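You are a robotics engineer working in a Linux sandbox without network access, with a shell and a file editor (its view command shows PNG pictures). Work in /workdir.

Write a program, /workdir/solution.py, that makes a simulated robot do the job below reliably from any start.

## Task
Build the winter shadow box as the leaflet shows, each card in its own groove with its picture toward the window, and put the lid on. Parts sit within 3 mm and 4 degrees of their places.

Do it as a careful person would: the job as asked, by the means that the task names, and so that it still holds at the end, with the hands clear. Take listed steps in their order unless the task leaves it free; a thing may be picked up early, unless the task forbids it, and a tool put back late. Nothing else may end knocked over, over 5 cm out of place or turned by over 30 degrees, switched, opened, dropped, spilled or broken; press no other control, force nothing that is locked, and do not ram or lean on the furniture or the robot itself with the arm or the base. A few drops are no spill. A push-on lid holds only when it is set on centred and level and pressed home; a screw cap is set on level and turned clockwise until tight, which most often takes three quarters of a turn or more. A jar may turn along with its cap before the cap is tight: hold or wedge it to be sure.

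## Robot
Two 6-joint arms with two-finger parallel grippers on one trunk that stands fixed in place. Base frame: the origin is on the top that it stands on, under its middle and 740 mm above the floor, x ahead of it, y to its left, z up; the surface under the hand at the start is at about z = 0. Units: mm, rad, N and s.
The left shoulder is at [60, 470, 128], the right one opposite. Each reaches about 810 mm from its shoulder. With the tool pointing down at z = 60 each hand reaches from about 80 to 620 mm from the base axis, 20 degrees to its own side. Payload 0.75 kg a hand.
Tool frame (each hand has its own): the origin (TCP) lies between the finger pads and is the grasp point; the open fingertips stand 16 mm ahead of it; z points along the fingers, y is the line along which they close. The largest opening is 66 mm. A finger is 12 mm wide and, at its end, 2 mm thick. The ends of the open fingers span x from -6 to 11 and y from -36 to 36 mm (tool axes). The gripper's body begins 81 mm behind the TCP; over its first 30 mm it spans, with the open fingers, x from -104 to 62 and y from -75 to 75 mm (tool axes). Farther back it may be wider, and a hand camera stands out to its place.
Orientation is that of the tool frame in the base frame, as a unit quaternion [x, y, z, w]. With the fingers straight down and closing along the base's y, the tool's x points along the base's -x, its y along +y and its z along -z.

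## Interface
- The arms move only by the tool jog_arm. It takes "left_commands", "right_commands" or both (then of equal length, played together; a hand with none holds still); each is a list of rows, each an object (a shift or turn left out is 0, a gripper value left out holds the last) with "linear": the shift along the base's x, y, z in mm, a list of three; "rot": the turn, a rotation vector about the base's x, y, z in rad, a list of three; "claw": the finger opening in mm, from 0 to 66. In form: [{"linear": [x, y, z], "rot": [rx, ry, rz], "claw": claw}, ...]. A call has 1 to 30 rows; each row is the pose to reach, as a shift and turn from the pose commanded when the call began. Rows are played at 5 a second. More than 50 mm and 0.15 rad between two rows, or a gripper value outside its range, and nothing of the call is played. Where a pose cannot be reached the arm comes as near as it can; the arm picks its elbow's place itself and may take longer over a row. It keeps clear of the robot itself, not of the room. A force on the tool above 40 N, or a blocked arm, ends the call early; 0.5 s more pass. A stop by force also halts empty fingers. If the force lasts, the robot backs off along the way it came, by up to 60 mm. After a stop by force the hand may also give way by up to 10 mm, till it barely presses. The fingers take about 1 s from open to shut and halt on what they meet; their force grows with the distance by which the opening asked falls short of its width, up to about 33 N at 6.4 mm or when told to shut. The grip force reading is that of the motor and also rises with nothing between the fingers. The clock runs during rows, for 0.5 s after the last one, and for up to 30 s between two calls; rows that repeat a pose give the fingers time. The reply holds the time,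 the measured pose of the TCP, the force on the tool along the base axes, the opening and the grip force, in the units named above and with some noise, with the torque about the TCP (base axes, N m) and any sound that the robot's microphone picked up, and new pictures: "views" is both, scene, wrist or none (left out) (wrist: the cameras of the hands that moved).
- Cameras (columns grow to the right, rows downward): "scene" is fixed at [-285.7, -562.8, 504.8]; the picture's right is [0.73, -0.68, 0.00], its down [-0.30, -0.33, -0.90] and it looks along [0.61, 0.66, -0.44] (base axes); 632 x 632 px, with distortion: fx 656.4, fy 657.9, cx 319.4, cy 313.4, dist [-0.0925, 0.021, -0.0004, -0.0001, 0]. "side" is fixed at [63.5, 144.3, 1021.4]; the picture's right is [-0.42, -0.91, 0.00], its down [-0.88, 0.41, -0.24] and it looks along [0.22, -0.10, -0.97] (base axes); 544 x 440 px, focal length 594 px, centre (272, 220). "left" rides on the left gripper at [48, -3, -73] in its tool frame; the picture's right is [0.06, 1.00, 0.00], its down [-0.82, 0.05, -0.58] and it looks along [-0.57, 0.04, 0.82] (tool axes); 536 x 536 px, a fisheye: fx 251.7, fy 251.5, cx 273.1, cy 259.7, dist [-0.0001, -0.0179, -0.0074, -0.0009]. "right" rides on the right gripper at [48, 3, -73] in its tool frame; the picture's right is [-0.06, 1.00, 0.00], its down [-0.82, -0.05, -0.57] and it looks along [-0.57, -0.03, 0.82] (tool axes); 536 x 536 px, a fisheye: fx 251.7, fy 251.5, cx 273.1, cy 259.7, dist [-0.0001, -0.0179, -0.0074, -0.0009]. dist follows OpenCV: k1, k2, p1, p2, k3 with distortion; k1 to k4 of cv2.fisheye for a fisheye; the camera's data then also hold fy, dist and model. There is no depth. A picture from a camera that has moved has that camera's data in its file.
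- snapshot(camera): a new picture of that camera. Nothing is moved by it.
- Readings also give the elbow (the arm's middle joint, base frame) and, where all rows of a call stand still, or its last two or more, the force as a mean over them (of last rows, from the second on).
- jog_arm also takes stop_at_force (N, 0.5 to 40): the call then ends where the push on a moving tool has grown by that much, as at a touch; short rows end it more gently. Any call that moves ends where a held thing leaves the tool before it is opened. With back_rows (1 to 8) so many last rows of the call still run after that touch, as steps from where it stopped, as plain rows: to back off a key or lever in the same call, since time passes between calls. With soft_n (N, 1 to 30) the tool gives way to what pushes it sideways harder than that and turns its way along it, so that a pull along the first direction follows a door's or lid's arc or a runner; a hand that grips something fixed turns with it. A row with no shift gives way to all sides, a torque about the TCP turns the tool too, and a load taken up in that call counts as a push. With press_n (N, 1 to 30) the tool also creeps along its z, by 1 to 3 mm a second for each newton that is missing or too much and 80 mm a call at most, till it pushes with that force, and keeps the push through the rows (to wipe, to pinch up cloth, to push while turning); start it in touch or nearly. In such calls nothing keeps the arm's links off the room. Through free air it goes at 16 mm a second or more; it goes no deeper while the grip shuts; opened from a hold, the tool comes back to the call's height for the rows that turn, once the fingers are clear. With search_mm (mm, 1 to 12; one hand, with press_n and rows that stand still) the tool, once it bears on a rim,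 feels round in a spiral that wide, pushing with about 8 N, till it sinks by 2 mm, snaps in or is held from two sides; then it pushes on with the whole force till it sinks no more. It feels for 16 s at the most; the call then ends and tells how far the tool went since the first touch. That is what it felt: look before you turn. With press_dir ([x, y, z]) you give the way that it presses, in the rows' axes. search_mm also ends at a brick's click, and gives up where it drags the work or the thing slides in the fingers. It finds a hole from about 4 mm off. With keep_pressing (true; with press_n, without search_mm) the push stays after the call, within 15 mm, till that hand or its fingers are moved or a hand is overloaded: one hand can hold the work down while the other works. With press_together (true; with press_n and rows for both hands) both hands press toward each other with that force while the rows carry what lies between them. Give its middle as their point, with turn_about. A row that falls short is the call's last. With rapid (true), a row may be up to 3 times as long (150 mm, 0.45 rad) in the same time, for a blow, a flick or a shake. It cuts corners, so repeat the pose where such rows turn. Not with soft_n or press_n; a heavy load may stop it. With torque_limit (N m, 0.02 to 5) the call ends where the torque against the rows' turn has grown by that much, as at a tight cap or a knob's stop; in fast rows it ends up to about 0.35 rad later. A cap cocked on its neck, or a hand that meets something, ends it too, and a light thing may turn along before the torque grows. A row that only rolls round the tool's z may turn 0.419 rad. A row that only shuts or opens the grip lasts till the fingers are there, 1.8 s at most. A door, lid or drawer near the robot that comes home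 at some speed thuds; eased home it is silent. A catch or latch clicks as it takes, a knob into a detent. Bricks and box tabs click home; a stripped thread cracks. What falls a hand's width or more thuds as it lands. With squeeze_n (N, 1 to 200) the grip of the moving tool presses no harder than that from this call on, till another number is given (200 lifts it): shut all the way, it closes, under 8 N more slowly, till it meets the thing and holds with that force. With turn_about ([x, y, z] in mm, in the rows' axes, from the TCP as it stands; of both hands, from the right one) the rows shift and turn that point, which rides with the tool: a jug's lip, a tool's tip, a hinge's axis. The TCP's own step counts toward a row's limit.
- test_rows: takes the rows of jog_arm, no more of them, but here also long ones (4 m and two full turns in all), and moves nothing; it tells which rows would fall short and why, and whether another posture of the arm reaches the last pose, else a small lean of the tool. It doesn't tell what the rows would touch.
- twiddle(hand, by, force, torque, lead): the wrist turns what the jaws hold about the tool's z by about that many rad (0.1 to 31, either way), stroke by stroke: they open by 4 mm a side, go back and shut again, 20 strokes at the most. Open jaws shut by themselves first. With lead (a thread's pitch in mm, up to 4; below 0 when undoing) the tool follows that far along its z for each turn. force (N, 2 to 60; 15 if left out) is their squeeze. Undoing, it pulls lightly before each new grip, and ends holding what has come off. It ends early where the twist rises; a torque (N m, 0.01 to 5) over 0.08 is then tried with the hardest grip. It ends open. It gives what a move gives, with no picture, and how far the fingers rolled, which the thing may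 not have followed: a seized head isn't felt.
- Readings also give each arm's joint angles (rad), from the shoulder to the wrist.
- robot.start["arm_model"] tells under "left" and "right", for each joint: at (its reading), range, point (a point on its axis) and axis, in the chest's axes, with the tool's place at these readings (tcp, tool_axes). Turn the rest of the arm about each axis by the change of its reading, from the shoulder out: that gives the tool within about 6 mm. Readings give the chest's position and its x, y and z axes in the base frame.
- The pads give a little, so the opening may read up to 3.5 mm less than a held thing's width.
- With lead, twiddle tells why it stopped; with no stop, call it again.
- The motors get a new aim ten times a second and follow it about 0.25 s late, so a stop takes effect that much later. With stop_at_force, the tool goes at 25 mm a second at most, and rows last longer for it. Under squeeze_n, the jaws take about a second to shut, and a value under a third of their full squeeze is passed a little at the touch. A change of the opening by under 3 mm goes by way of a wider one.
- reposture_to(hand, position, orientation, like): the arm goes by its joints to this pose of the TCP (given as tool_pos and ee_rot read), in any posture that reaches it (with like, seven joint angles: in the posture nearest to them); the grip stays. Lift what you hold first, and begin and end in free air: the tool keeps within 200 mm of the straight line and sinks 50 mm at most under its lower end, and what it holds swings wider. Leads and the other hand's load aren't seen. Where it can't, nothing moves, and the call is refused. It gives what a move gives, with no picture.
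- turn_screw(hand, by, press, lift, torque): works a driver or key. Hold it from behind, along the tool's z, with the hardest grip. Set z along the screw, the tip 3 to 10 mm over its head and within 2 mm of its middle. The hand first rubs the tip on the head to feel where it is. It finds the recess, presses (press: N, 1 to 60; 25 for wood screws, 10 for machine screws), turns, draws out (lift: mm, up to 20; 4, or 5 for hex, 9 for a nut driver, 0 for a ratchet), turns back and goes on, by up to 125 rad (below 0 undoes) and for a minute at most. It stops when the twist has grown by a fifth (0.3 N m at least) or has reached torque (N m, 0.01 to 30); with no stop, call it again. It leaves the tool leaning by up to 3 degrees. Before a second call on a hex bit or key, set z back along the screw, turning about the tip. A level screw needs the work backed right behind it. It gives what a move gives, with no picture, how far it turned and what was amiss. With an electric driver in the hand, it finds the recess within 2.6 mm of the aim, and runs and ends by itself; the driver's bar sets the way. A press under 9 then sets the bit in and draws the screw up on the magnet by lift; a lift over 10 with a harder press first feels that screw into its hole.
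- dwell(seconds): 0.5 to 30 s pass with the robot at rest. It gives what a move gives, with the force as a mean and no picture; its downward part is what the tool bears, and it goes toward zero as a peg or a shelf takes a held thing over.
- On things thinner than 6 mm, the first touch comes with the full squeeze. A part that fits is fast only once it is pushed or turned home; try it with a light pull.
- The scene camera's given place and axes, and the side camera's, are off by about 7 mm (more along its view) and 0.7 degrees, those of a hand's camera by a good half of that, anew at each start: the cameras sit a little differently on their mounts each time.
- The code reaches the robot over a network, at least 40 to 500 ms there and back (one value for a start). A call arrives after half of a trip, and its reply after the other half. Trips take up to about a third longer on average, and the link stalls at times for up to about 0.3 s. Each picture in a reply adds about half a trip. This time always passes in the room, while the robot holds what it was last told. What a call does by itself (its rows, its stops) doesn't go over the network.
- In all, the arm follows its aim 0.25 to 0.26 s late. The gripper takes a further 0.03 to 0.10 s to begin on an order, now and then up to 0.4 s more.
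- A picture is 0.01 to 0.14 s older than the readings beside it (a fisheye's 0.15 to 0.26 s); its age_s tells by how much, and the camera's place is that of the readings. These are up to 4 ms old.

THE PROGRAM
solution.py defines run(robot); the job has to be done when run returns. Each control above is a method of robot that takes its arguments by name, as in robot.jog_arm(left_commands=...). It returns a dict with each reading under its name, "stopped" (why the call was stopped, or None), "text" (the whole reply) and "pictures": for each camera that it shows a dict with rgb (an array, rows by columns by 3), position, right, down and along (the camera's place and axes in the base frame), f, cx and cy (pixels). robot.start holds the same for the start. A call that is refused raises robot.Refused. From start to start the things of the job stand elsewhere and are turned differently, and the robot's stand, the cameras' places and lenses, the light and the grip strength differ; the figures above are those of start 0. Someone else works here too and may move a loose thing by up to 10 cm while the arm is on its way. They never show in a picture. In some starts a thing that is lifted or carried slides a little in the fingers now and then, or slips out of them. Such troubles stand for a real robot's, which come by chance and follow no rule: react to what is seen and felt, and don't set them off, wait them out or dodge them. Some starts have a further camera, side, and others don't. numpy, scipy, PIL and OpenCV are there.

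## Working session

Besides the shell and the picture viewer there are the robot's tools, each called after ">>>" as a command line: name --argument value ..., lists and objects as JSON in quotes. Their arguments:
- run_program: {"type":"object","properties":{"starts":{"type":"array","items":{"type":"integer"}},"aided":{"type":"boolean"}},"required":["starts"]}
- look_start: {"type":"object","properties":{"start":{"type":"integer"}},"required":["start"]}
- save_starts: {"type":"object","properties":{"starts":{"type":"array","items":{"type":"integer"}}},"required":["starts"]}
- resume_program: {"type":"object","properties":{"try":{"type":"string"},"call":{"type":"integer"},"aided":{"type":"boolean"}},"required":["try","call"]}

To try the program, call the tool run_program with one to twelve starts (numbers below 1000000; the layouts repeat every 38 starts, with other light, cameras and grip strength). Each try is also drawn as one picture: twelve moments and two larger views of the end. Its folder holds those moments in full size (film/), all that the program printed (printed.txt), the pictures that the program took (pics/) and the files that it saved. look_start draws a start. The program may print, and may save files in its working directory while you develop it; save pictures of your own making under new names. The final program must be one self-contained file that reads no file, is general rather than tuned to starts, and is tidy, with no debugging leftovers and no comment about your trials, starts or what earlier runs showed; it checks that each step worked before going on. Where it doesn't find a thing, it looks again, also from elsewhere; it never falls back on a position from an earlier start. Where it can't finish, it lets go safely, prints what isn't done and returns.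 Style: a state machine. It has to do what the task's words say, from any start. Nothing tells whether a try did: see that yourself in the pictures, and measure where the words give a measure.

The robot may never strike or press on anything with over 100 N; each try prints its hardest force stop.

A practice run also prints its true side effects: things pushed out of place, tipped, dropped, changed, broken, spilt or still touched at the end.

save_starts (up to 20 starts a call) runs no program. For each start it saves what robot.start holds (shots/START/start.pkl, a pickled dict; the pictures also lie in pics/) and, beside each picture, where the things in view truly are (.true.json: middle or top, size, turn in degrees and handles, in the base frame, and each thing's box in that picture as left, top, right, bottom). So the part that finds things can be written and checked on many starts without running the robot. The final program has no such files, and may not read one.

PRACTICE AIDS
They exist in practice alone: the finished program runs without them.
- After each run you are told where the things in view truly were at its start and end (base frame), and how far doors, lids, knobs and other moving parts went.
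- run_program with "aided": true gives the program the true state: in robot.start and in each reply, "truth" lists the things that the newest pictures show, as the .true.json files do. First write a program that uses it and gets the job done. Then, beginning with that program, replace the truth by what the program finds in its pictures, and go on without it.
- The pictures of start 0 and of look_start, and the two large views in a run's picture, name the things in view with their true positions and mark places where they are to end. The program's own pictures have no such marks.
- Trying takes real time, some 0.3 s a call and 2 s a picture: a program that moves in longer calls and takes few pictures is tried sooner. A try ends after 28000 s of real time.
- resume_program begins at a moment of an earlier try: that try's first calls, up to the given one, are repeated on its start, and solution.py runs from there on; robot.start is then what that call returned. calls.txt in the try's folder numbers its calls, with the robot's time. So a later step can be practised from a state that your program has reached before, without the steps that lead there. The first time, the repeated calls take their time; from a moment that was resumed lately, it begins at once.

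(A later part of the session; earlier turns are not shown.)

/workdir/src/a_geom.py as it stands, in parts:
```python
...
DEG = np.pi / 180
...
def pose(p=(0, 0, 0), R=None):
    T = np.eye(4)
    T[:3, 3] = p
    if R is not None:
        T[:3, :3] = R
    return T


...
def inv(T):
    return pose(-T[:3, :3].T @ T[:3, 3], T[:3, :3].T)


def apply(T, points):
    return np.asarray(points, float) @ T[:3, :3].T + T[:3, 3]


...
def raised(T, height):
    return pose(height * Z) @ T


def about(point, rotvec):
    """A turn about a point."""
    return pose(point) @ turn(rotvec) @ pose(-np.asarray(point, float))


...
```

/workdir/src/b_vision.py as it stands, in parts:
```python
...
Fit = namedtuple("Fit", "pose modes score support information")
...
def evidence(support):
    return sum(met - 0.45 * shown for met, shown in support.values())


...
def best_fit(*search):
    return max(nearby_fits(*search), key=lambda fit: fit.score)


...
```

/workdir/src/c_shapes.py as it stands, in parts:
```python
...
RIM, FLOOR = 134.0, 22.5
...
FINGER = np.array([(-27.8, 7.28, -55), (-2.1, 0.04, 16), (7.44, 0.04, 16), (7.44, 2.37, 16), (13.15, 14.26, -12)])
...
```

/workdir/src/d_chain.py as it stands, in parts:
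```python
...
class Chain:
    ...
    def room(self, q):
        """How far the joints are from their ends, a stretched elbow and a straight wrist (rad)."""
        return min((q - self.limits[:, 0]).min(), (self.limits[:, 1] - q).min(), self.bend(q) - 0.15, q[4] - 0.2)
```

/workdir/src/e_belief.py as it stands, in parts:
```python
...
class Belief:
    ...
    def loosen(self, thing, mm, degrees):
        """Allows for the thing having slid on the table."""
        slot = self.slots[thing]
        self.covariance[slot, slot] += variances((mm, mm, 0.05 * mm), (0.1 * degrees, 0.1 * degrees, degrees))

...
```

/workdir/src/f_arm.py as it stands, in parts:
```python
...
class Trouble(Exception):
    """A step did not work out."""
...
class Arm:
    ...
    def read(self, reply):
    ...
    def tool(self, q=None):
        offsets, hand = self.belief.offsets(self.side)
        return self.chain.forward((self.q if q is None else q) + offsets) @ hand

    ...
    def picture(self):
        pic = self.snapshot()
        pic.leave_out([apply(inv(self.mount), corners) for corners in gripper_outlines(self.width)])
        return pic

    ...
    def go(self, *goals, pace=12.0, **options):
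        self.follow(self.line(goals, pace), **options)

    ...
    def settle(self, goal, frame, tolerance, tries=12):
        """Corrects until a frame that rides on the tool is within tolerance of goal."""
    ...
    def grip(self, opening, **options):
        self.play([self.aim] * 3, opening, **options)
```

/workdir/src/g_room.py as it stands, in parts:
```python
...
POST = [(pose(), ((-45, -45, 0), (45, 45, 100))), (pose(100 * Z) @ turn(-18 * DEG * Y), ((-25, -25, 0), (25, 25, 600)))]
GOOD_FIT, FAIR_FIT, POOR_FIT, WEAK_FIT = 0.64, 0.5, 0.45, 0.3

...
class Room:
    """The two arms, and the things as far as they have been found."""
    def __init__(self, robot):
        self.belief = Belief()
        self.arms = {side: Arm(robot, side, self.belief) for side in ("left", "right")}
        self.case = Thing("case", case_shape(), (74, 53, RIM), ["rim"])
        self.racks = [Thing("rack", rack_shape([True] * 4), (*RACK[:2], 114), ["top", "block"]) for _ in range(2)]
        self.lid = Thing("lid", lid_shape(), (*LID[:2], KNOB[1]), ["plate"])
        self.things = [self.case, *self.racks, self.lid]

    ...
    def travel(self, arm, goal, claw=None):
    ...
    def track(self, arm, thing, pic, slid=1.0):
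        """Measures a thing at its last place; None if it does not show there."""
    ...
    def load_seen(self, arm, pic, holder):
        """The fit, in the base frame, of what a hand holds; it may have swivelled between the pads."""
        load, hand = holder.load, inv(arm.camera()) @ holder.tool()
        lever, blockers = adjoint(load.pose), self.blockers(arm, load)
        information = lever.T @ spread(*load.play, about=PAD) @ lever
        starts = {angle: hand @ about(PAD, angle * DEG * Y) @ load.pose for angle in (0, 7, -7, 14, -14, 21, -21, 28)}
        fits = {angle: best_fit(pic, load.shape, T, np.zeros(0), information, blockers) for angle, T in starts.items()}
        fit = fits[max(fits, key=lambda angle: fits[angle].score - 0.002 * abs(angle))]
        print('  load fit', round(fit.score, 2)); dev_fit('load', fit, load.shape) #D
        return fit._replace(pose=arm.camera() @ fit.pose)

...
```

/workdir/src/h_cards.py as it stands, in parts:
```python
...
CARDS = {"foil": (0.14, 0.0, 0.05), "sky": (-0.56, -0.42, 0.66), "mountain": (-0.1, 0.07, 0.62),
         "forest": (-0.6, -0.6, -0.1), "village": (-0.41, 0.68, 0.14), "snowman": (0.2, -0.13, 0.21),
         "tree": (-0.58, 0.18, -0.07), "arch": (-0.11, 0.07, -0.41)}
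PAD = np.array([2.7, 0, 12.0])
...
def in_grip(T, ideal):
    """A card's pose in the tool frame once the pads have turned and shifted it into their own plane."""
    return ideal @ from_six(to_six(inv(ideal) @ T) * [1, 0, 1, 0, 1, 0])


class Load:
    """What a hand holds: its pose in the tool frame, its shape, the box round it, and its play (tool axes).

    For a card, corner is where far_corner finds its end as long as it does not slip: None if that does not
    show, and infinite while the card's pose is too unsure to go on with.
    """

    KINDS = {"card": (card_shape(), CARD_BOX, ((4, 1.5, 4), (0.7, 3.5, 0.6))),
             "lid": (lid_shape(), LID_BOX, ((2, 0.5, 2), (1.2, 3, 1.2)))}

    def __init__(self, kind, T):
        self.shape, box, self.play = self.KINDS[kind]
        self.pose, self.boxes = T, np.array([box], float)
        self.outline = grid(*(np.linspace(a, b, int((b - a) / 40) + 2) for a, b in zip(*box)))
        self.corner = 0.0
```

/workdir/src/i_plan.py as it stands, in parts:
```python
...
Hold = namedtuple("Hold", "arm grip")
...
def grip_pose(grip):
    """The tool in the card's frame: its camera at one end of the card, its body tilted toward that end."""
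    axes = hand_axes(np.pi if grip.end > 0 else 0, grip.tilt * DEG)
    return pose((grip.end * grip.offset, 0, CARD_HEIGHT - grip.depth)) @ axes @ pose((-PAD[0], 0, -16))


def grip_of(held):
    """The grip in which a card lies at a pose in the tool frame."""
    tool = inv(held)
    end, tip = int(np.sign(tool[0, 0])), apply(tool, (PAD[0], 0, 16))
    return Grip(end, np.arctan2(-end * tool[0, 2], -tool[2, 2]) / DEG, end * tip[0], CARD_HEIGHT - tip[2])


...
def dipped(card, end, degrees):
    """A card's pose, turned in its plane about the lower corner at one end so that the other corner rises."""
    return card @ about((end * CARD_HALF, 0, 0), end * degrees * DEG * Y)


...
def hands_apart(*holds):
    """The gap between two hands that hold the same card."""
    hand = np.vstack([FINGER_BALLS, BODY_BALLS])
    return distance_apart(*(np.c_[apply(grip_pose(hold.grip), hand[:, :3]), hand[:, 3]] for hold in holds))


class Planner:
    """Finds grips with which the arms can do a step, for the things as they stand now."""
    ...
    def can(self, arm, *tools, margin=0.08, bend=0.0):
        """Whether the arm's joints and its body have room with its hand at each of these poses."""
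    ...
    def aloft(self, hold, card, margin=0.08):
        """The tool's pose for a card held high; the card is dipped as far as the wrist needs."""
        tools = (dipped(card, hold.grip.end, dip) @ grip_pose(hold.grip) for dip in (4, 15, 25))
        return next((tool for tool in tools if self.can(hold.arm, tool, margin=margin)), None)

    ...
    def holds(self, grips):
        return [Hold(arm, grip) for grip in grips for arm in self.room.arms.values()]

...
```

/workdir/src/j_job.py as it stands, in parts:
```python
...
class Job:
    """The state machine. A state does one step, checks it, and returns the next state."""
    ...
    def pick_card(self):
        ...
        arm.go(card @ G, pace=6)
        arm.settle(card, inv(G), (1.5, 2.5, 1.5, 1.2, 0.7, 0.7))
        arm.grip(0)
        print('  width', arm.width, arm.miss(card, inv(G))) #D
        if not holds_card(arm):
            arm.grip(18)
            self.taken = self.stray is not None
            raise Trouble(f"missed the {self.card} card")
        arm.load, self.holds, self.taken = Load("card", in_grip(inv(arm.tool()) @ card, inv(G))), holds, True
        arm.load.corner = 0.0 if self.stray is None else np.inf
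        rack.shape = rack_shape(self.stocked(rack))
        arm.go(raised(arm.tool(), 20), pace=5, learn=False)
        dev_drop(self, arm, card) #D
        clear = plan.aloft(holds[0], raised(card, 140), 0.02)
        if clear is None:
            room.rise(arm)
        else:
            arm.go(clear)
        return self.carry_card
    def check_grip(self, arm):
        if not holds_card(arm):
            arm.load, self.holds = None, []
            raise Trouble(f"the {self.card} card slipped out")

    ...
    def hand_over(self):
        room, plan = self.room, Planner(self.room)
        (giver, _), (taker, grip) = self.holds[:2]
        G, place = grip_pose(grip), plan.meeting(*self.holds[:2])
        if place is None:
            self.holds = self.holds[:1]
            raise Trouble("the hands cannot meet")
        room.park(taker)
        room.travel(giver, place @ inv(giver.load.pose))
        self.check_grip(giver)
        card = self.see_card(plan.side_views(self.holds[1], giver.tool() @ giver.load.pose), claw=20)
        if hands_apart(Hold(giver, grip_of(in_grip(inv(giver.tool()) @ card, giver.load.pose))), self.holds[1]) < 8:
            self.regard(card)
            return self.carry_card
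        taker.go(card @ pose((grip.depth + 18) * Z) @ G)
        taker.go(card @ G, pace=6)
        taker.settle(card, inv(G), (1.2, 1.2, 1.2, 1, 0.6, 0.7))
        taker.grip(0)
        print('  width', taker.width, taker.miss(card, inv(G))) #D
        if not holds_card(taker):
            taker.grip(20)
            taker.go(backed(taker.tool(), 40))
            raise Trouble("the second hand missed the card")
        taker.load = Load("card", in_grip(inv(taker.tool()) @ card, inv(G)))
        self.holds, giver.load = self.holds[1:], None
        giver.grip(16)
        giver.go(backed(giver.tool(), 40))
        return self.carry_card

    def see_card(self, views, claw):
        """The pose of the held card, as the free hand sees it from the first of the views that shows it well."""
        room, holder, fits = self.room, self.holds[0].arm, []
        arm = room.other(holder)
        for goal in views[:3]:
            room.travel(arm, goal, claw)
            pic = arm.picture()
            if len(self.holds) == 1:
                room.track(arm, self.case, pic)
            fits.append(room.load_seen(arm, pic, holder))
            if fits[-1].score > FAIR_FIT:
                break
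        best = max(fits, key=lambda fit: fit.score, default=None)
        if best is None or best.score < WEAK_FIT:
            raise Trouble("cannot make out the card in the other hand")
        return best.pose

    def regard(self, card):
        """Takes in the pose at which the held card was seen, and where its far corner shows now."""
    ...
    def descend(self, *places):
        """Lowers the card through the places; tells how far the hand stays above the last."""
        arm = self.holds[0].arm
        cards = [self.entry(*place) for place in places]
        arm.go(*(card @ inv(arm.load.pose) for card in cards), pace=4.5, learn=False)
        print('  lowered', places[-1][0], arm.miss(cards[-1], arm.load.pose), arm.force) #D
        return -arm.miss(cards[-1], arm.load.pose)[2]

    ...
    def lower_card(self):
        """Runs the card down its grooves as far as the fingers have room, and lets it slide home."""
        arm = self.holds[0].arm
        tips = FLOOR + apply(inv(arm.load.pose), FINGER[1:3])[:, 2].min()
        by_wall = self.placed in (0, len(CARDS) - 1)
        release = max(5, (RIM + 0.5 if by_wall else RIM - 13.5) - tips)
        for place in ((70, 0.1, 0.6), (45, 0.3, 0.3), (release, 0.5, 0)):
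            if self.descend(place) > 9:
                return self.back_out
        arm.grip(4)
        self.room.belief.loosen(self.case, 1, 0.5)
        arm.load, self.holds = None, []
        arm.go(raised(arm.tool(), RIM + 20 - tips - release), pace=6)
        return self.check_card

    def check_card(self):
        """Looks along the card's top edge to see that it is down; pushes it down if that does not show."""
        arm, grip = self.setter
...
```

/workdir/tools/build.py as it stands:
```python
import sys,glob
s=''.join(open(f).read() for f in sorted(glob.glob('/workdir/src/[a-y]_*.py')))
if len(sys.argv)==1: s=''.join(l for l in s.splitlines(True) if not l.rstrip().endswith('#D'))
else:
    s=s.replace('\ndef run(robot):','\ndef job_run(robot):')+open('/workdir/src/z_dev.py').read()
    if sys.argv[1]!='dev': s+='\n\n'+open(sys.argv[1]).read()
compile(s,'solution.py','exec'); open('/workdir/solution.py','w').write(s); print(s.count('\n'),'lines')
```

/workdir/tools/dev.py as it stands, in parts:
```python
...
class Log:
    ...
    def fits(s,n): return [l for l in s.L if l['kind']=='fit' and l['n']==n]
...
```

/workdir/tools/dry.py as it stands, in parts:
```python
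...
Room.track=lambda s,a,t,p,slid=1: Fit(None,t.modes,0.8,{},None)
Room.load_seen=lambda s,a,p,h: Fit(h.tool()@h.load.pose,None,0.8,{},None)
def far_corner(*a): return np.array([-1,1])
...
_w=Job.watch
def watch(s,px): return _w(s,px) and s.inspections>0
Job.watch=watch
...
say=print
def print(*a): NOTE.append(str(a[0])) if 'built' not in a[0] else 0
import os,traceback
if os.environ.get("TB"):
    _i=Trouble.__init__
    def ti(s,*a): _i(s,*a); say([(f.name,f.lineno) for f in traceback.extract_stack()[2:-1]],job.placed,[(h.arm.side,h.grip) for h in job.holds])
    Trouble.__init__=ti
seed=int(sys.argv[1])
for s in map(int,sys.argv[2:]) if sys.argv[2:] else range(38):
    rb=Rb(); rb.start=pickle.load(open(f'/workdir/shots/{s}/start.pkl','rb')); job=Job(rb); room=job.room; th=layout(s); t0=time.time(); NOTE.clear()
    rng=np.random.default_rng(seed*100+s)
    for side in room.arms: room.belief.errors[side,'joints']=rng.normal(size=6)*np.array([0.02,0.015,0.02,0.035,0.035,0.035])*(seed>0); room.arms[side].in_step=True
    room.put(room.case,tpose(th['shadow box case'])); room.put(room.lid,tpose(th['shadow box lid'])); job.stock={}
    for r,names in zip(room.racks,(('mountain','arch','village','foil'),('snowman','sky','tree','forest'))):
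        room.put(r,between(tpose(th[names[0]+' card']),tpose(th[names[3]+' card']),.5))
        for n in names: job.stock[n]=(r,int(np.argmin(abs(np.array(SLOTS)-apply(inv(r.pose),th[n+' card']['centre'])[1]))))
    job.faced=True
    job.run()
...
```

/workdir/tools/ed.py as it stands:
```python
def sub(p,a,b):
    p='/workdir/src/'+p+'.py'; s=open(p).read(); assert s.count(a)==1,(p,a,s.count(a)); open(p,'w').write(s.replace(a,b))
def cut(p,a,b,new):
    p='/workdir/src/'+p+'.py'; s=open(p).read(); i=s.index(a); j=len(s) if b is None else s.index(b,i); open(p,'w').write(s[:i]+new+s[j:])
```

```bash
cd /workdir && cp -r src src_old7 && cd tools && cat ed.py && cat > e_tmp.py <<'EOF'
from ed import *
cut('g_room','        starts = {angle: hand @ about(PAD','        print(\'  load fit\'','''        fits = {}
        for angle in sorted(range(-load.swing, load.swing + 1, 7), key=abs):
            if abs(angle) <= 28 or max(fit.score for fit in fits.values()) < GOOD_FIT:
                start = hand @ about(PAD, angle * DEG * Y) @ load.pose
                fits[angle] = best_fit(pic, load.shape, start, np.zeros(0), information, blockers)
        fit = fits[max(fits, key=lambda angle: fits[angle].score - 0.002 * min(abs(angle), 28))]
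''')
sub('g_room',"print('  load fit', round(fit.score, 2));","print('  load fit', round(fit.score, 2), round(evidence(fit.support)), len(fits));")
sub('g_room','GOOD_FIT, FAIR_FIT, POOR_FIT, WEAK_FIT = 0.64, 0.5, 0.45, 0.3','GOOD_FIT, FAIR_FIT, POOR_FIT = 0.64, 0.5, 0.45')
sub('h_cards','''    """What a hand holds: its pose in the tool frame, its shape, the box round it, and its play (tool axes).

    For a card,''','''    """What a hand holds: its pose in the tool frame, its shape, the box round it, its play (tool axes), and
    the degrees by which it may swing between the pads.

    For a card,''')
sub('h_cards','((4, 1.5, 4), (0.7, 3.5, 0.6))),','((4, 1.5, 4), (0.7, 3.5, 0.6)), 105),')
sub('h_cards','((2, 0.5, 2), (1.2, 3, 1.2)))}','((2, 0.5, 2), (1.2, 3, 1.2)), 28)}')
sub('h_cards','self.shape, box, self.play = ','self.shape, box, self.play, self.swing = ')
cut('i_plan','''        """The tool's pose for a card held high;''','''        return next((tool for tool in tools if self.can(hold.arm, tool, margin=margin)), None)''','''        """The tool's pose for a card held at least that high, with room under it for a slip if the arm allows.

        The card is dipped as far as the wrist needs.
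        """
        tools = (dipped(raised(card, extra), hold.grip.end, dip) @ grip_pose(hold.grip)
                 for extra, dip in ((35, 4), (15, 15), (0, 15), (0, 4), (0, 25)))
''')
EOF
python3 e_tmp.py; sed -n '/def load_seen/,/def discover/p' ../src/g_room.py; sed -n '/def aloft/,/def can_pick/p' ../src/i_plan.py
```

```text
def sub(p,a,b):
    p='/workdir/src/'+p+'.py'; s=open(p).read(); assert s.count(a)==1,(p,a,s.count(a)); open(p,'w').write(s.replace(a,b))
def cut(p,a,b,new):
    p='/workdir/src/'+p+'.py'; s=open(p).read(); i=s.index(a); j=len(s) if b is None else s.index(b,i); open(p,'w').write(s[:i]+new+s[j:])
    def load_seen(self, arm, pic, holder):
        """The fit, in the base frame, of what a hand holds; it may have swivelled between the pads."""
        load, hand = holder.load, inv(arm.camera()) @ holder.tool()
        lever, blockers = adjoint(load.pose), self.blockers(arm, load)
        information = lever.T @ spread(*load.play, about=PAD) @ lever
        fits = {}
        for angle in sorted(range(-load.swing, load.swing + 1, 7), key=abs):
            if abs(angle) <= 28 or max(fit.score for fit in fits.values()) < GOOD_FIT:
                start = hand @ about(PAD, angle * DEG * Y) @ load.pose
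                fits[angle] = best_fit(pic, load.shape, start, np.zeros(0), information, blockers)
        fit = fits[max(fits, key=lambda angle: fits[angle].score - 0.002 * min(abs(angle), 28))]
        print('  load fit', round(fit.score, 2), round(evidence(fit.support)), len(fits)); dev_fit('load', fit, load.shape) #D
        return fit._replace(pose=arm.camera() @ fit.pose)

    def discover(self, arm, pic, thing, centre, radius):
    def aloft(self, hold, card, margin=0.08):
        """The tool's pose for a card held at least that high, with room under it for a slip if the arm allows.

        The card is dipped as far as the wrist needs.
        """
        tools = (dipped(raised(card, extra), hold.grip.end, dip) @ grip_pose(hold.grip)
                 for extra, dip in ((35, 4), (15, 15), (0, 15), (0, 4), (0, 25)))
        return next((tool for tool in tools if self.can(hold.arm, tool, margin=margin)), None)

    def can_pick(self, hold, slot):
```

```bash
cd /workdir/tools && cat > e_tmp.py <<'EOF'
from ed import *
sub('h_cards','end, tip = int(np.sign(tool[0, 0])), apply','end, tip = -int(np.sign(tool[1, 1])), apply') if 0 else None
sub('i_plan','end, tip = int(np.sign(tool[0, 0])), apply','end, tip = -int(np.sign(tool[1, 1])), apply')
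sub('j_job','''        self.check_grip(giver)
        card = self.see_card(''','''        self.check_grip(giver)
        if giver.load.corner == np.inf:
            return self.inspect_card
        card = self.see_card(''')
sub('j_job','''        taker.load = Load("card", in_grip(inv(taker.tool()) @ card, inv(G)))
''','''        taker.load = Load("card", in_grip(inv(taker.tool()) @ card, inv(G)), np.inf)
''')
sub('j_job','''        arm.load, self.holds, self.taken = Load("card", in_grip(inv(arm.tool()) @ card, inv(G))), holds, True
        arm.load.corner = 0.0 if self.stray is None else np.inf
''','''        arm.load = Load("card", in_grip(inv(arm.tool()) @ card, inv(G)), 0.0 if self.stray is None else np.inf)
        self.holds, self.taken = holds, True
''')
sub('h_cards','def __init__(self, kind, T):','def __init__(self, kind, T, corner=None):')
sub('h_cards','        self.corner = 0.0\n','        self.corner = corner\n')
cut('j_job','        for goal in views[:3]:','        return best.pose','''        for goal in views[:4]:
            room.travel(arm, goal, claw)
            pic = arm.picture()
            if len(self.holds) == 1:
                room.track(arm, self.case, pic)
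            fits.append(room.load_seen(arm, pic, holder))
            if evidence(fits[-1].support) > 22:
                break
        best = max(fits, key=lambda fit: evidence(fit.support), default=None)
        if best is None or evidence(best.support) < 12 - 3 * self.setbacks:
            holder.load.corner = np.inf
            raise Trouble("cannot make out the card in the other hand")
''')
cut('j_job','''        """Runs the card down its grooves''','''        arm.grip(4)
        self.room.belief.loosen(self.case, 1, 0.5)''','''        """Runs the card down its grooves as far as the fingers have room, and lets it slide home.

        Where it binds, the hand rocks it toward its far end.
        """
        arm, dip = self.holds[0].arm, 0
        tips = FLOOR + apply(inv(arm.load.pose), FINGER[1:3])[:, 2].min()
        by_wall = self.placed in (0, len(CARDS) - 1)
        release = max(5, (RIM + 0.5 if by_wall else RIM - 13.5) - tips)
        for height, play in ((70, 0.1), (45, 0.3), (release, 0.5)):
            lag = self.descend((height, play, dip))
            while lag > 9 and dip > -7:
                dip -= 2.5
                lag = self.descend((height, play, dip))
            if lag > 9:
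                return self.back_out
''')
EOF
python3 e_tmp.py; cd /workdir; python3 tools/build.py dev; cd tools; (python3 dry.py 1 $(seq 0 18) > /tmp/d1.txt 2>&1 &) ; python3 dry.py 1 $(seq 19 37) > /tmp/d2.txt 2>&1; sleep 20; cat /tmp/d1.txt /tmp/d2.txt
```

```text
2219 lines
0 detourx2 setback: cannot make out the card in the other hand detourx2 setback: cannot make out the card in the other hand detourx2 setback: cannot make out the card in the other hand detourx2 setback: cannot make out the card in t 40s
1 setback: cannot make out the card in the other handx4 HO setback: cannot make out the card in the other hand HO setback: cannot make out the card in the other hand HO setback: cannot make out the card in the other hand HO setback: 11s
2 setback: cannot make out the card in the other handx28 detourx2 setback: cannot make out the card in the other hand detourx2 setback: cannot make out the card in the other hand detourx2 setback: cannot make out the card in the oth 20s
3 setback: cannot make out the card in the other handx24 c1 setback: cannot make out the card in the other hand c1 setback: cannot make out the card in the other hand c1 setback: cannot make out the card in the other hand c1 setback 7s
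4 detour setback: cannot make out the card in the other hand detour setback: cannot make out the card in the other hand detour setback: cannot make out the card in the other hand detour setback: cannot make out the card in the other 20s
5 setback: cannot make out the card in the other handx4 detour setback: cannot make out the card in the other hand detour setback: cannot make out the card in the other hand detour setback: cannot make out the card in the other hand 14s
6 setback: cannot make out the card in the other handx32 lid:l30>case 6s
7 setback: cannot make out the card in the other handx32 lid:r15>rack lid:l0>case 7s
8 setback: cannot make out the card in the other handx4 HO setback: cannot make out the card in the other hand HO setback: cannot make out the card in the other hand HO setback: cannot make out the card in the other hand HO setback: 17s
9 setback: cannot make out the card in the other handx32 lid:r30>case 8s
10 setback: cannot make out the card in the other handx32 lid:r30>case 7s
11 setback: cannot make out the card in the other handx32 lid:r30>case 7s
12 setback: cannot make out the card in the other handx32 lid:r0>rack lid:l0>case 7s
13 setback: cannot make out the card in the other handx32 lid:r30>case 10s
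14 setback: cannot make out the card in the other handx4 HO setback: cannot make out the card in the other hand HO setback: cannot make out the card in the other hand HO setback: cannot make out the card in the other hand HO setback: 19s
15 setback: cannot make out the card in the other handx32 lid:r30>case 9s
16 c1 setback: cannot make out the card in the other hand c1 setback: cannot make out the card in the other hand c1 setback: cannot make out the card in the other hand c1 setback: cannot make out the card in the other hand c1 setback 5s
17 setback: cannot make out the card in the other handx32 lid:l30>case 10s
19 setback: cannot make out the card in the other handx32 lid:r30>case 7s
20 setback: cannot make out the card in the other handx24 detour setback: cannot make out the card in the other hand detour setback: cannot make out the card in the other hand detour setback: cannot make out the card in the other han 9s
21 setback: cannot make out the card in the other handx32 lid:r30>case 8s
22 setback: cannot make out the card in the other handx4 HO setback: cannot make out the card in the other hand HO setback: cannot make out the card in the other hand HO setback: cannot make out the card in the other hand HO setback: 9s
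23 setback: cannot make out the card in the other handx32 lid:r0>rack lid:l0>case 7s
24 setback: cannot make out the card in the other handx32 lid:r30>case 7s
25 setback: cannot make out the card in the other handx12 HO setback: cannot make out the card in the other hand HO setback: cannot make out the card in the other hand HO setback: cannot make out the card in the other hand HO setback 9s
26 setback: cannot make out the card in the other handx32 lid:r15>rack lid:l0>case 7s
27 setback: cannot make out the card in the other handx32 lid:r30>case 7s
28 setback: cannot make out the card in the other handx32 lid:r0>rack lid:l0>case 8s
29 setback: cannot make out the card in the other handx8 detour setback: cannot make out the card in the other hand detour setback: cannot make out the card in the other hand detour setback: cannot make out the card in the other hand 9s
30 setback: cannot make out the card in the other handx20 detourx2 setback: cannot make out the card in the other hand detourx2 setback: cannot make out the card in the other hand detourx2 setback: cannot make out the card in the oth 25s
31 setback: cannot make out the card in the other handx32 lid:l30>case 7s
32 setback: cannot make out the card in the other handx4 HO setback: cannot make out the card in the other hand HO setback: cannot make out the card in the other hand HO setback: cannot make out the card in the other hand HO setback: 18s
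33 setback: cannot make out the card in the other handx32 lid:r30>case 11s
34 setback: cannot make out the card in the other handx32 lid:r30>case 7s
35 setback: cannot make out the card in the other handx32 lid:l30>case 5s
36 setback: cannot make out the card in the other handx4 HO setback: cannot make out the card in the other hand HO setback: cannot make out the card in the other hand HO setback: cannot make out the card in the other hand HO setback: 12s
37 detourx3 setback: cannot make out the card in the other hand detourx3 setback: cannot make out the card in the other hand detourx3 setback: cannot make out the card in the other hand detourx3 setback: cannot make out the card in t 33s
```

```bash
cd /workdir/tools && python3 - <<'EOF'
s=open('dry.py').read()
s=s.replace("Room.load_seen=lambda s,a,p,h: Fit(h.tool()@h.load.pose,None,0.8,{},None)","""import os
SW=float(os.environ.get('SW',0))
def _ls(s,a,p,h):
    T=h.load.pose
    if SW and job.holds and job.inspections==0 and job.placed in(1,6): T=about(PAD,SW*DEG*Y*SIGN(T))@T
    return Fit(h.tool()@T,None,0.8,{'a':np.array([200,250])},None)
def SIGN(T): return 1 if grip_of(about(PAD,5*DEG*Y)@T).tilt>grip_of(T).tilt else -1
Room.load_seen=_ls
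_al=Planner.aloft
AL=[]
def al(s,hold,card,margin=0.08):
    r=_al(s,hold,card,margin)
    if margin<0.05 and r is not None and sys._getframe(1).f_code.co_name!='can_seat': AL.append(round((r@inv(grip_pose(hold.grip)))[2,3]-card[2,3]))
    return r
Planner.aloft=al""")
s=s.replace("def watch(s,px): return _w(s,px) and s.inspections>0","def watch(s,px): return _w(s,px) and s.inspections>0")
s+="\nimport collections; say(collections.Counter(AL))\n"
open('dry.py','w').write(s)
EOF
(python3 dry.py 1 $(seq 0 18) > /tmp/d1.txt 2>&1 &) ; python3 dry.py 1 $(seq 19 37) > /tmp/d2.txt 2>&1; sleep 15; cat /tmp/d1.txt /tmp/d2.txt | cut -c1-150
```

```text
0 HO detourx2 HO detourx2 HOx2 detourx2 lid:r30>case 8s
1 HOx2 lid:r30>case 4s
2 lid:r30>case 4s
3 c1x2 lid:r0>rack lid:l15>case 4s
4 detourx2 lid:r30>case 5s
5 lid:r30>case 3s
6 lid:l30>case 3s
7 lid:r15>rack lid:l0>case 4s
8 HO detour HO detour HO lid:r30>case 8s
9 lid:r30>case 3s
10 lid:r30>case 3s
11 lid:r30>case 3s
12 lid:r0>rack lid:l0>case 4s
13 lid:r30>case 3s
14 HO detour HO detour HO detour HO detour lid:r0>rack lid:l15>case 11s
15 lid:r30>case 3s
16 c1 lid:l30>case 3s
17 lid:l30>case 3s
18 HOx4 lid:r0>rack lid:l15>case 7s
Counter({40: 411, 32: 38, 5: 5, 17: 2})
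19 lid:r30>case 3s
20 lid:r30>case 3s
21 lid:r30>case 3s
22 HO lid:r30>case 4s
23 lid:r0>rack lid:l0>case 4s
24 lid:r30>case 3s
25 HOx2 lid:r15>rack lid:l30>case 4s
26 lid:r15>rack lid:l0>case 4s
27 lid:r30>case 3s
28 lid:r0>rack lid:l0>case 4s
29 lid:r0>rack lid:l15>case 4s
30 lid:r30>case 4s
31 lid:l30>case 3s
32 HOx2 lid:r0>rack lid:l30>case 6s
33 lid:r30>case 4s
34 lid:r30>case 3s
35 lid:l30>case 3s
36 HOx3 lid:r30>case 4s
37 detourx8 lid:r30>case 8s
Counter({40: 387, 32: 56, 5: 13})
```

```bash
cd /workdir/tools && (SW=72 timeout 550 python3 dry.py 1 > /tmp/d1.txt 2>&1 &) ; SW=25 timeout 550 python3 dry.py 1 > /tmp/d2.txt 2>&1; sleep 15; cat /tmp/d2.txt /tmp/d1.txt | cut -c1-130
```

```text
0 HOx3 detour HO detourx2 HO detourx2 HOx5 detourx2 lid:r30>case 12s
1 HOx3 detour HOx5 lid:r30>case 7s
2 lid:r30>case 4s
3 c1 HOx3 c1 lid:r0>rack lid:l15>case 5s
4 detourx2 lid:r30>case 5s
5 lid:r30>case 4s
6 lid:l30>case 3s
7 lid:r15>rack lid:l0>case 4s
8 HO setback: the left arm cannot reach HO setback: the left arm cannot reach HO setback: the left arm cannot reach HO setback: th
9 lid:r30>case 3s
10 lid:r30>case 3s
11 lid:r30>case 3s
12 lid:r0>rack lid:l0>case 4s
13 lid:r30>case 4s
14 HO setback: the left arm cannot reach HO setback: the left arm cannot reach HO setback: the left arm cannot reach HO setback: t
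15 lid:r30>case 3s
16 c1 lid:l30>case 3s
17 lid:l30>case 3s
18 HOx7 lid:r0>rack lid:l15>case 8s
19 HOx2 detour HOx3 detour HO lid:r30>case 7s
20 lid:r30>case 3s
21 lid:r30>case 3s
22 HOx7 lid:r30>case 7s
23 lid:r0>rack lid:l0>case 4s
24 HOx6 lid:r30>case 6s
25 HOx5 lid:r15>rack lid:l30>case 6s
26 lid:r15>rack lid:l0>case 4s
27 lid:r30>case 4s
28 lid:r0>rack lid:l0>case 4s
29 lid:r0>rack lid:l15>case 4s
30 lid:r30>case 4s
31 lid:l30>case 3s
32 HOx5 lid:r0>rack lid:l30>case 8s
33 HOx3 lid:r30>case 5s
34 lid:r30>case 3s
35 lid:l30>case 3s
36 HOx6 lid:r30>case 6s
37 detourx8 lid:r30>case 8s
Counter({40: 775, 32: 93, 5: 18, 17: 2})
0 HOx4 detourx2 HO detourx2 HOx5 detourx2 lid:r30>case 12s
1 HOx8 lid:r30>case 6s
2 HOx2 lid:r30>case 5s
3 HOx3 c1 HOx3 c1 lid:r0>rack lid:l15>case 7s
4 detourx2 HOx2 lid:r30>case 6s
5 HOx6 lid:r30>case 6s
6 HOx6 lid:l30>case 5s
7 HOx6 lid:r15>rack lid:l0>case 7s
8 HO setback: the left arm cannot reach HO setback: the left arm cannot reach HO setback: the left arm cannot reach HO setback: th
9 HOx2 lid:r30>case 4s
10 HOx4 lid:r30>case 6s
11 HOx2 lid:r30>case 4s
12 HOx6 lid:r0>rack lid:l0>case 7s
13 HOx6 lid:r30>case 7s
14 HO setback: the left arm cannot reach HO setback: the left arm cannot reach HO setback: the left arm cannot reach HO setback: t
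15 HOx6 lid:r30>case 9s
16 c1 HOx6 lid:l30>case 5s
17 HOx6 lid:l30>case 6s
18 HO setback: the left arm cannot reach HO setback: the left arm cannot reach HO setback: the left arm cannot reach HO setback: t
19 HOx6 lid:r30>case 6s
20 HOx6 lid:r30>case 6s
21 HOx6 lid:r30>case 7s
22 HOx5 lid:r30>case 6s
23 HOx4 lid:r0>rack lid:l0>case 6s
24 HOx6 lid:r30>case 6s
25 HOx8 lid:r15>rack lid:l30>case 7s
26 HOx6 lid:r15>rack lid:l0>case 8s
27 HOx2 lid:r30>case 4s
28 HOx6 lid:r0>rack lid:l0>case 7s
29 HOx4 lid:r0>rack lid:l15>case 6s
30 HOx2 lid:r30>case 5s
31 HOx4 lid:l30>case 4s
```

```bash
cd /workdir/tools && TB=1 SW=25 python3 dry.py 1 8 14 | cut -c1-330 | awk 'NR<4 || NR>10' | head -8; TB=1 SW=72 python3 dry.py 1 18 | cut -c1-330 | head -3; tail -7 /tmp/d1.txt | cut -c1-130
```

```text
[('ho', 59), ('hand_over', 1751), ('go', 876), ('line', 870)] 1 [('right', Grip(end=1, tilt=75, offset=57, depth=27)), ('left', Grip(end=1, tilt=0, offset=32, depth=14))]
[('ho', 59), ('hand_over', 1751), ('go', 876), ('line', 870)] 1 [('right', Grip(end=1, tilt=75, offset=57, depth=27)), ('left', Grip(end=1, tilt=0, offset=32, depth=14))]
[('ho', 59), ('hand_over', 1751), ('go', 876), ('line', 870)] 1 [('right', Grip(end=1, tilt=75, offset=57, depth=27)), ('left', Grip(end=1, tilt=0, offset=32, depth=14))]
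[('ho', 59), ('hand_over', 1751), ('go', 876), ('line', 870)] 1 [('right', Grip(end=1, tilt=75, offset=57, depth=27)), ('left', Grip(end=1, tilt=0, offset=32, depth=14))]
[('ho', 59), ('hand_over', 1751), ('go', 876), ('line', 870)] 1 [('right', Grip(end=1, tilt=75, offset=57, depth=27)), ('left', Grip(end=1, tilt=0, offset=32, depth=14))]
[('ho', 59), ('hand_over', 1751), ('go', 876), ('line', 870)] 1 [('right', Grip(end=1, tilt=75, offset=57, depth=27)), ('left', Grip(end=1, tilt=0, offset=32, depth=14))]
[('ho', 59), ('hand_over', 1751), ('go', 876), ('line', 870)] 1 [('right', Grip(end=1, tilt=75, offset=57, depth=27)), ('left', Grip(end=1, tilt=0, offset=32, depth=14))]
[('ho', 59), ('hand_over', 1751), ('go', 876), ('line', 870)] 1 [('right', Grip(end=1, tilt=75, offset=57, depth=27)), ('left', Grip(end=1, tilt=0, offset=32, depth=14))]
[('ho', 59), ('hand_over', 1751), ('go', 876), ('line', 870)] 1 [('right', Grip(end=1, tilt=75, offset=57, depth=27)), ('left', Grip(end=-1, tilt=-10, offset=50, depth=14))]
[('ho', 59), ('hand_over', 1751), ('go', 876), ('line', 870)] 1 [('right', Grip(end=1, tilt=75, offset=57, depth=27)), ('left', Grip(end=-1, tilt=-10, offset=50, depth=14))]
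[('ho', 59), ('hand_over', 1751), ('go', 876), ('line', 870)] 1 [('right', Grip(end=1, tilt=75, offset=57, depth=27)), ('left', Grip(end=-1, tilt=-10, offset=50, depth=14))]
28 HOx6 lid:r0>rack lid:l0>case 7s
29 HOx4 lid:r0>rack lid:l15>case 6s
30 HOx2 lid:r30>case 5s
31 HOx4 lid:l30>case 4s
32 HOx8 lid:r0>rack lid:l30>case 10s
33 HOx2 lid:r30>case 5s
34 HOx2 lid:r30>case 4s
```

```bash
cd /workdir/tools && cat > e_tmp.py <<'EOF'
from ed import *
cut('j_job','        if hands_apart(Hold(giver, grip_of(in_grip','        taker.go(card @ G, pace=6)','''        held = Hold(giver, grip_of(in_grip(inv(giver.tool()) @ card, giver.load.pose)))
        near = card @ pose((grip.depth + 18) * Z) @ G
        if hands_apart(held, self.holds[1]) < 8 or not plan.can(taker, near, card @ G, margin=0.05):
            self.regard(card)
            return self.carry_card
        taker.go(near)
''')
EOF
python3 e_tmp.py; sed -n '/def hand_over/,/def see_card/p' ../src/j_job.py; (SW=72 python3 dry.py 1 8 14 18 0 1 22 25 32 36 > /tmp/d1.txt &); SW=25 python3 dry.py 1 8 14 18 0 1 22 25 32 36 | cut -c1-200;  SW=12 python3 dry.py 2 8 14 18 0 1 22 25 32 36 | cut -c1-200; cut -c1-200 /tmp/d1.txt
```

```text
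    def hand_over(self):
        room, plan = self.room, Planner(self.room)
        (giver, _), (taker, grip) = self.holds[:2]
        G, place = grip_pose(grip), plan.meeting(*self.holds[:2])
        if place is None:
            self.holds = self.holds[:1]
            raise Trouble("the hands cannot meet")
        room.park(taker)
        room.travel(giver, place @ inv(giver.load.pose))
        self.check_grip(giver)
        if giver.load.corner == np.inf:
            return self.inspect_card
        card = self.see_card(plan.side_views(self.holds[1], giver.tool() @ giver.load.pose), claw=20)
        held = Hold(giver, grip_of(in_grip(inv(giver.tool()) @ card, giver.load.pose)))
        near = card @ pose((grip.depth + 18) * Z) @ G
        if hands_apart(held, self.holds[1]) < 8 or not plan.can(taker, near, card @ G, margin=0.05):
            self.regard(card)
            return self.carry_card
        taker.go(near)
        taker.go(card @ G, pace=6)
        taker.settle(card, inv(G), (1.2, 1.2, 1.2, 1, 0.6, 0.7))
        taker.grip(0)
        print('  width', taker.width, taker.miss(card, inv(G))) #D
        if not holds_card(taker):
            taker.grip(20)
            taker.go(backed(taker.tool(), 40))
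            raise Trouble("the second hand missed the card")
        taker.load = Load("card", in_grip(inv(taker.tool()) @ card, inv(G)), np.inf)
        self.holds, giver.load = self.holds[1:], None
        giver.grip(16)
        giver.go(backed(giver.tool(), 40))
        return self.carry_card

    def see_card(self, views, claw):
8 HOx3 detour HOx4 lid:r30>case 11s
14 HOx3 detour HO detour HOx2 lid:r0>rack lid:l15>case 10s
18 HOx7 lid:r0>rack lid:l15>case 9s
0 HOx3 detour HO detourx2 HO detourx2 HOx5 detourx2 lid:r30>case 12s
1 HOx3 detour HOx5 lid:r30>case 7s
22 HOx7 lid:r30>case 6s
25 HOx5 lid:r15>rack lid:l30>case 5s
32 HOx5 lid:r0>rack lid:l30>case 8s
36 HOx6 lid:r30>case 6s
Counter({40: 200, 5: 16, 32: 11})
8 HO detour HO detour HO detour HO detour lid:r30>case 10s
14 HO detour HO detour HO detour HO detour lid:r0>rack lid:l15>case 10s
18 HOx4 lid:r0>rack lid:l15>case 6s
0 HOx3 detourx2 HO detourx2 HOx2 detourx2 lid:r30>case 10s
1 HO lid:r30>case 3s
22 HO lid:r30>case 4s
25 HOx2 lid:r15>rack lid:l30>case 4s
32 HOx3 lid:r0>rack lid:l30>case 6s
36 HOx3 lid:r30>case 5s
Counter({40: 190, 5: 16, 32: 11})
8 HOx2 detour HO detour HO detour HO detour HOx2 lid:r30>case 15s
14 HO setback: no grip takes the card to its groovex9 Not done: the sky card, the mountain card, the forest card, the village card, the snowman card, the tree card, the arch card, the lid 32s
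18 HO setback: the left arm cannot reach HO setback: the left arm cannot reach HO setback: the left arm cannot reach HO setback: the left arm cannot reach HO setback: the left arm cannot reach HO setb
0 HOx2 detourx2 HO detourx2 HOx5 detourx2 lid:r30>case 12s
1 HOx8 lid:r30>case 6s
22 HOx5 lid:r30>case 6s
25 HOx6 lid:r15>rack lid:l30>case 7s
32 HOx8 lid:r0>rack lid:l30>case 10s
36 HOx5 lid:r30>case 9s
Counter({40: 159, 5: 13, 32: 11})
```

```bash
cd /workdir/tools && cat > e_tmp.py <<'EOF'
from ed import *
sub('j_job','''            self.regard(card)
            return self.carry_card
        taker.go(near)''','''            self.regard(card)
            raise Trouble("the card has swivelled, and needs another grip")
        taker.go(near)''')
EOF
python3 e_tmp.py; TB=1 SW=72 python3 dry.py 1 18 | cut -c1-330 | head -4;  python3 - <<'EOF'
import glob
src=''.join(l for f in sorted(glob.glob('/workdir/src/[a-y]_*.py')) for l in open(f) if not l.rstrip().endswith('#D')).splitlines()
for n in range(1745,1766): print(n,src[n-1])
EOF
```

```text
[('ho', 59), ('hand_over', 1753), ('go', 876), ('line', 870)] 1 [('right', Grip(end=1, tilt=75, offset=57, depth=27)), ('left', Grip(end=-1, tilt=-10, offset=50, depth=14))]
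[('ho', 59), ('hand_over', 1753), ('go', 876), ('line', 870)] 1 [('right', Grip(end=1, tilt=75, offset=57, depth=27)), ('left', Grip(end=-1, tilt=-10, offset=50, depth=14))]
[('ho', 59), ('hand_over', 1753), ('go', 876), ('line', 870)] 1 [('right', Grip(end=1, tilt=75, offset=57, depth=27)), ('left', Grip(end=-1, tilt=-10, offset=50, depth=14))]
[('ho', 59), ('hand_over', 1753), ('go', 876), ('line', 870)] 1 [('right', Grip(end=1, tilt=75, offset=57, depth=27)), ('left', Grip(end=-1, tilt=-10, offset=50, depth=14))]
1745         if giver.load.corner == np.inf:
1746             return self.inspect_card
1747         card = self.see_card(plan.side_views(self.holds[1], giver.tool() @ giver.load.pose), claw=20)
1748         held = Hold(giver, grip_of(in_grip(inv(giver.tool()) @ card, giver.load.pose)))
1749         near = card @ pose((grip.depth + 18) * Z) @ G
1750         if hands_apart(held, self.holds[1]) < 8 or not plan.can(taker, near, card @ G, margin=0.05):
1751             self.regard(card)
1752             raise Trouble("the card has swivelled, and needs another grip")
1753         taker.go(near)
1754         taker.go(card @ G, pace=6)
1755         taker.settle(card, inv(G), (1.2, 1.2, 1.2, 1, 0.6, 0.7))
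1756         taker.grip(0)
1757         if not holds_card(taker):
1758             taker.grip(20)
1759             taker.go(backed(taker.tool(), 40))
1760             raise Trouble("the second hand missed the card")
1761         taker.load = Load("card", in_grip(inv(taker.tool()) @ card, inv(G)), np.inf)
1762         self.holds, giver.load = self.holds[1:], None
1763         giver.grip(16)
1764         giver.go(backed(giver.tool(), 40))
1765         return self.carry_card
```

```bash
cd /workdir/tools && cat > e_tmp.py <<'EOF'
from ed import *
sub('j_job','''        near = card @ pose((grip.depth + 18) * Z) @ G
        if hands_apart(held, self.holds[1]) < 8 or not plan.can(taker, near, card @ G, margin=0.05):
''','''        near, swivel = card @ pose((grip.depth + 18) * Z) @ G, abs(held.grip.tilt - self.holds[0].grip.tilt)
        if swivel > 15 or hands_apart(held, self.holds[1]) < 8 or not plan.can(taker, near, card @ G, margin=0.05):
''')
EOF
python3 e_tmp.py; cat > ../exp/swivel.py <<'EOF'
DONE = set()
def once(key):
    if key in DONE: return False
    DONE.add(key); return True
def dev_drop(job, arm, card):
    if job.placed in (1, 5) and len(job.holds) == 1 and once(('sw', job.placed)):
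        G = inv(arm.load.pose); grip = job.holds[0].grip; plan = Planner(job.room)
        for extra in ((70, 55, 40, 28) if job.placed == 1 else (40, 28, 18)):
            H = grip_pose(grip._replace(tilt=grip.tilt + extra))
            if plan.can(arm, card @ H, raised(card, 20) @ H):
                print('  SWIVEL', extra)
                arm.go(card @ G, pace=5); arm.grip(18); arm.go(card @ H, pace=12); arm.settle(card, inv(H), (1.5, 2.5, 1.5, 1.2, 0.7, 0.7)); arm.grip(0)
                arm.go(raised(arm.tool(), 25), pace=5, learn=False)
                break
_ec = Job.enter_card
ERR = {2: 3, 3: 5, 4: -3, 6: 4, 7: 2.5}
def enter_card(self):
    if self.placed in ERR and once(('jam', self.placed)):
        arm, grip = self.holds[0]
        print('  TWIST', ERR[self.placed], grip)
        arm.load.pose = dipped(arm.load.pose, grip.end, -ERR[self.placed]); arm.load.corner = None
    return _ec(self)
Job.enter_card = enter_card
EOF
cd /workdir; python3 tools/build.py exp/swivel.py
```

```text
2246 lines
```

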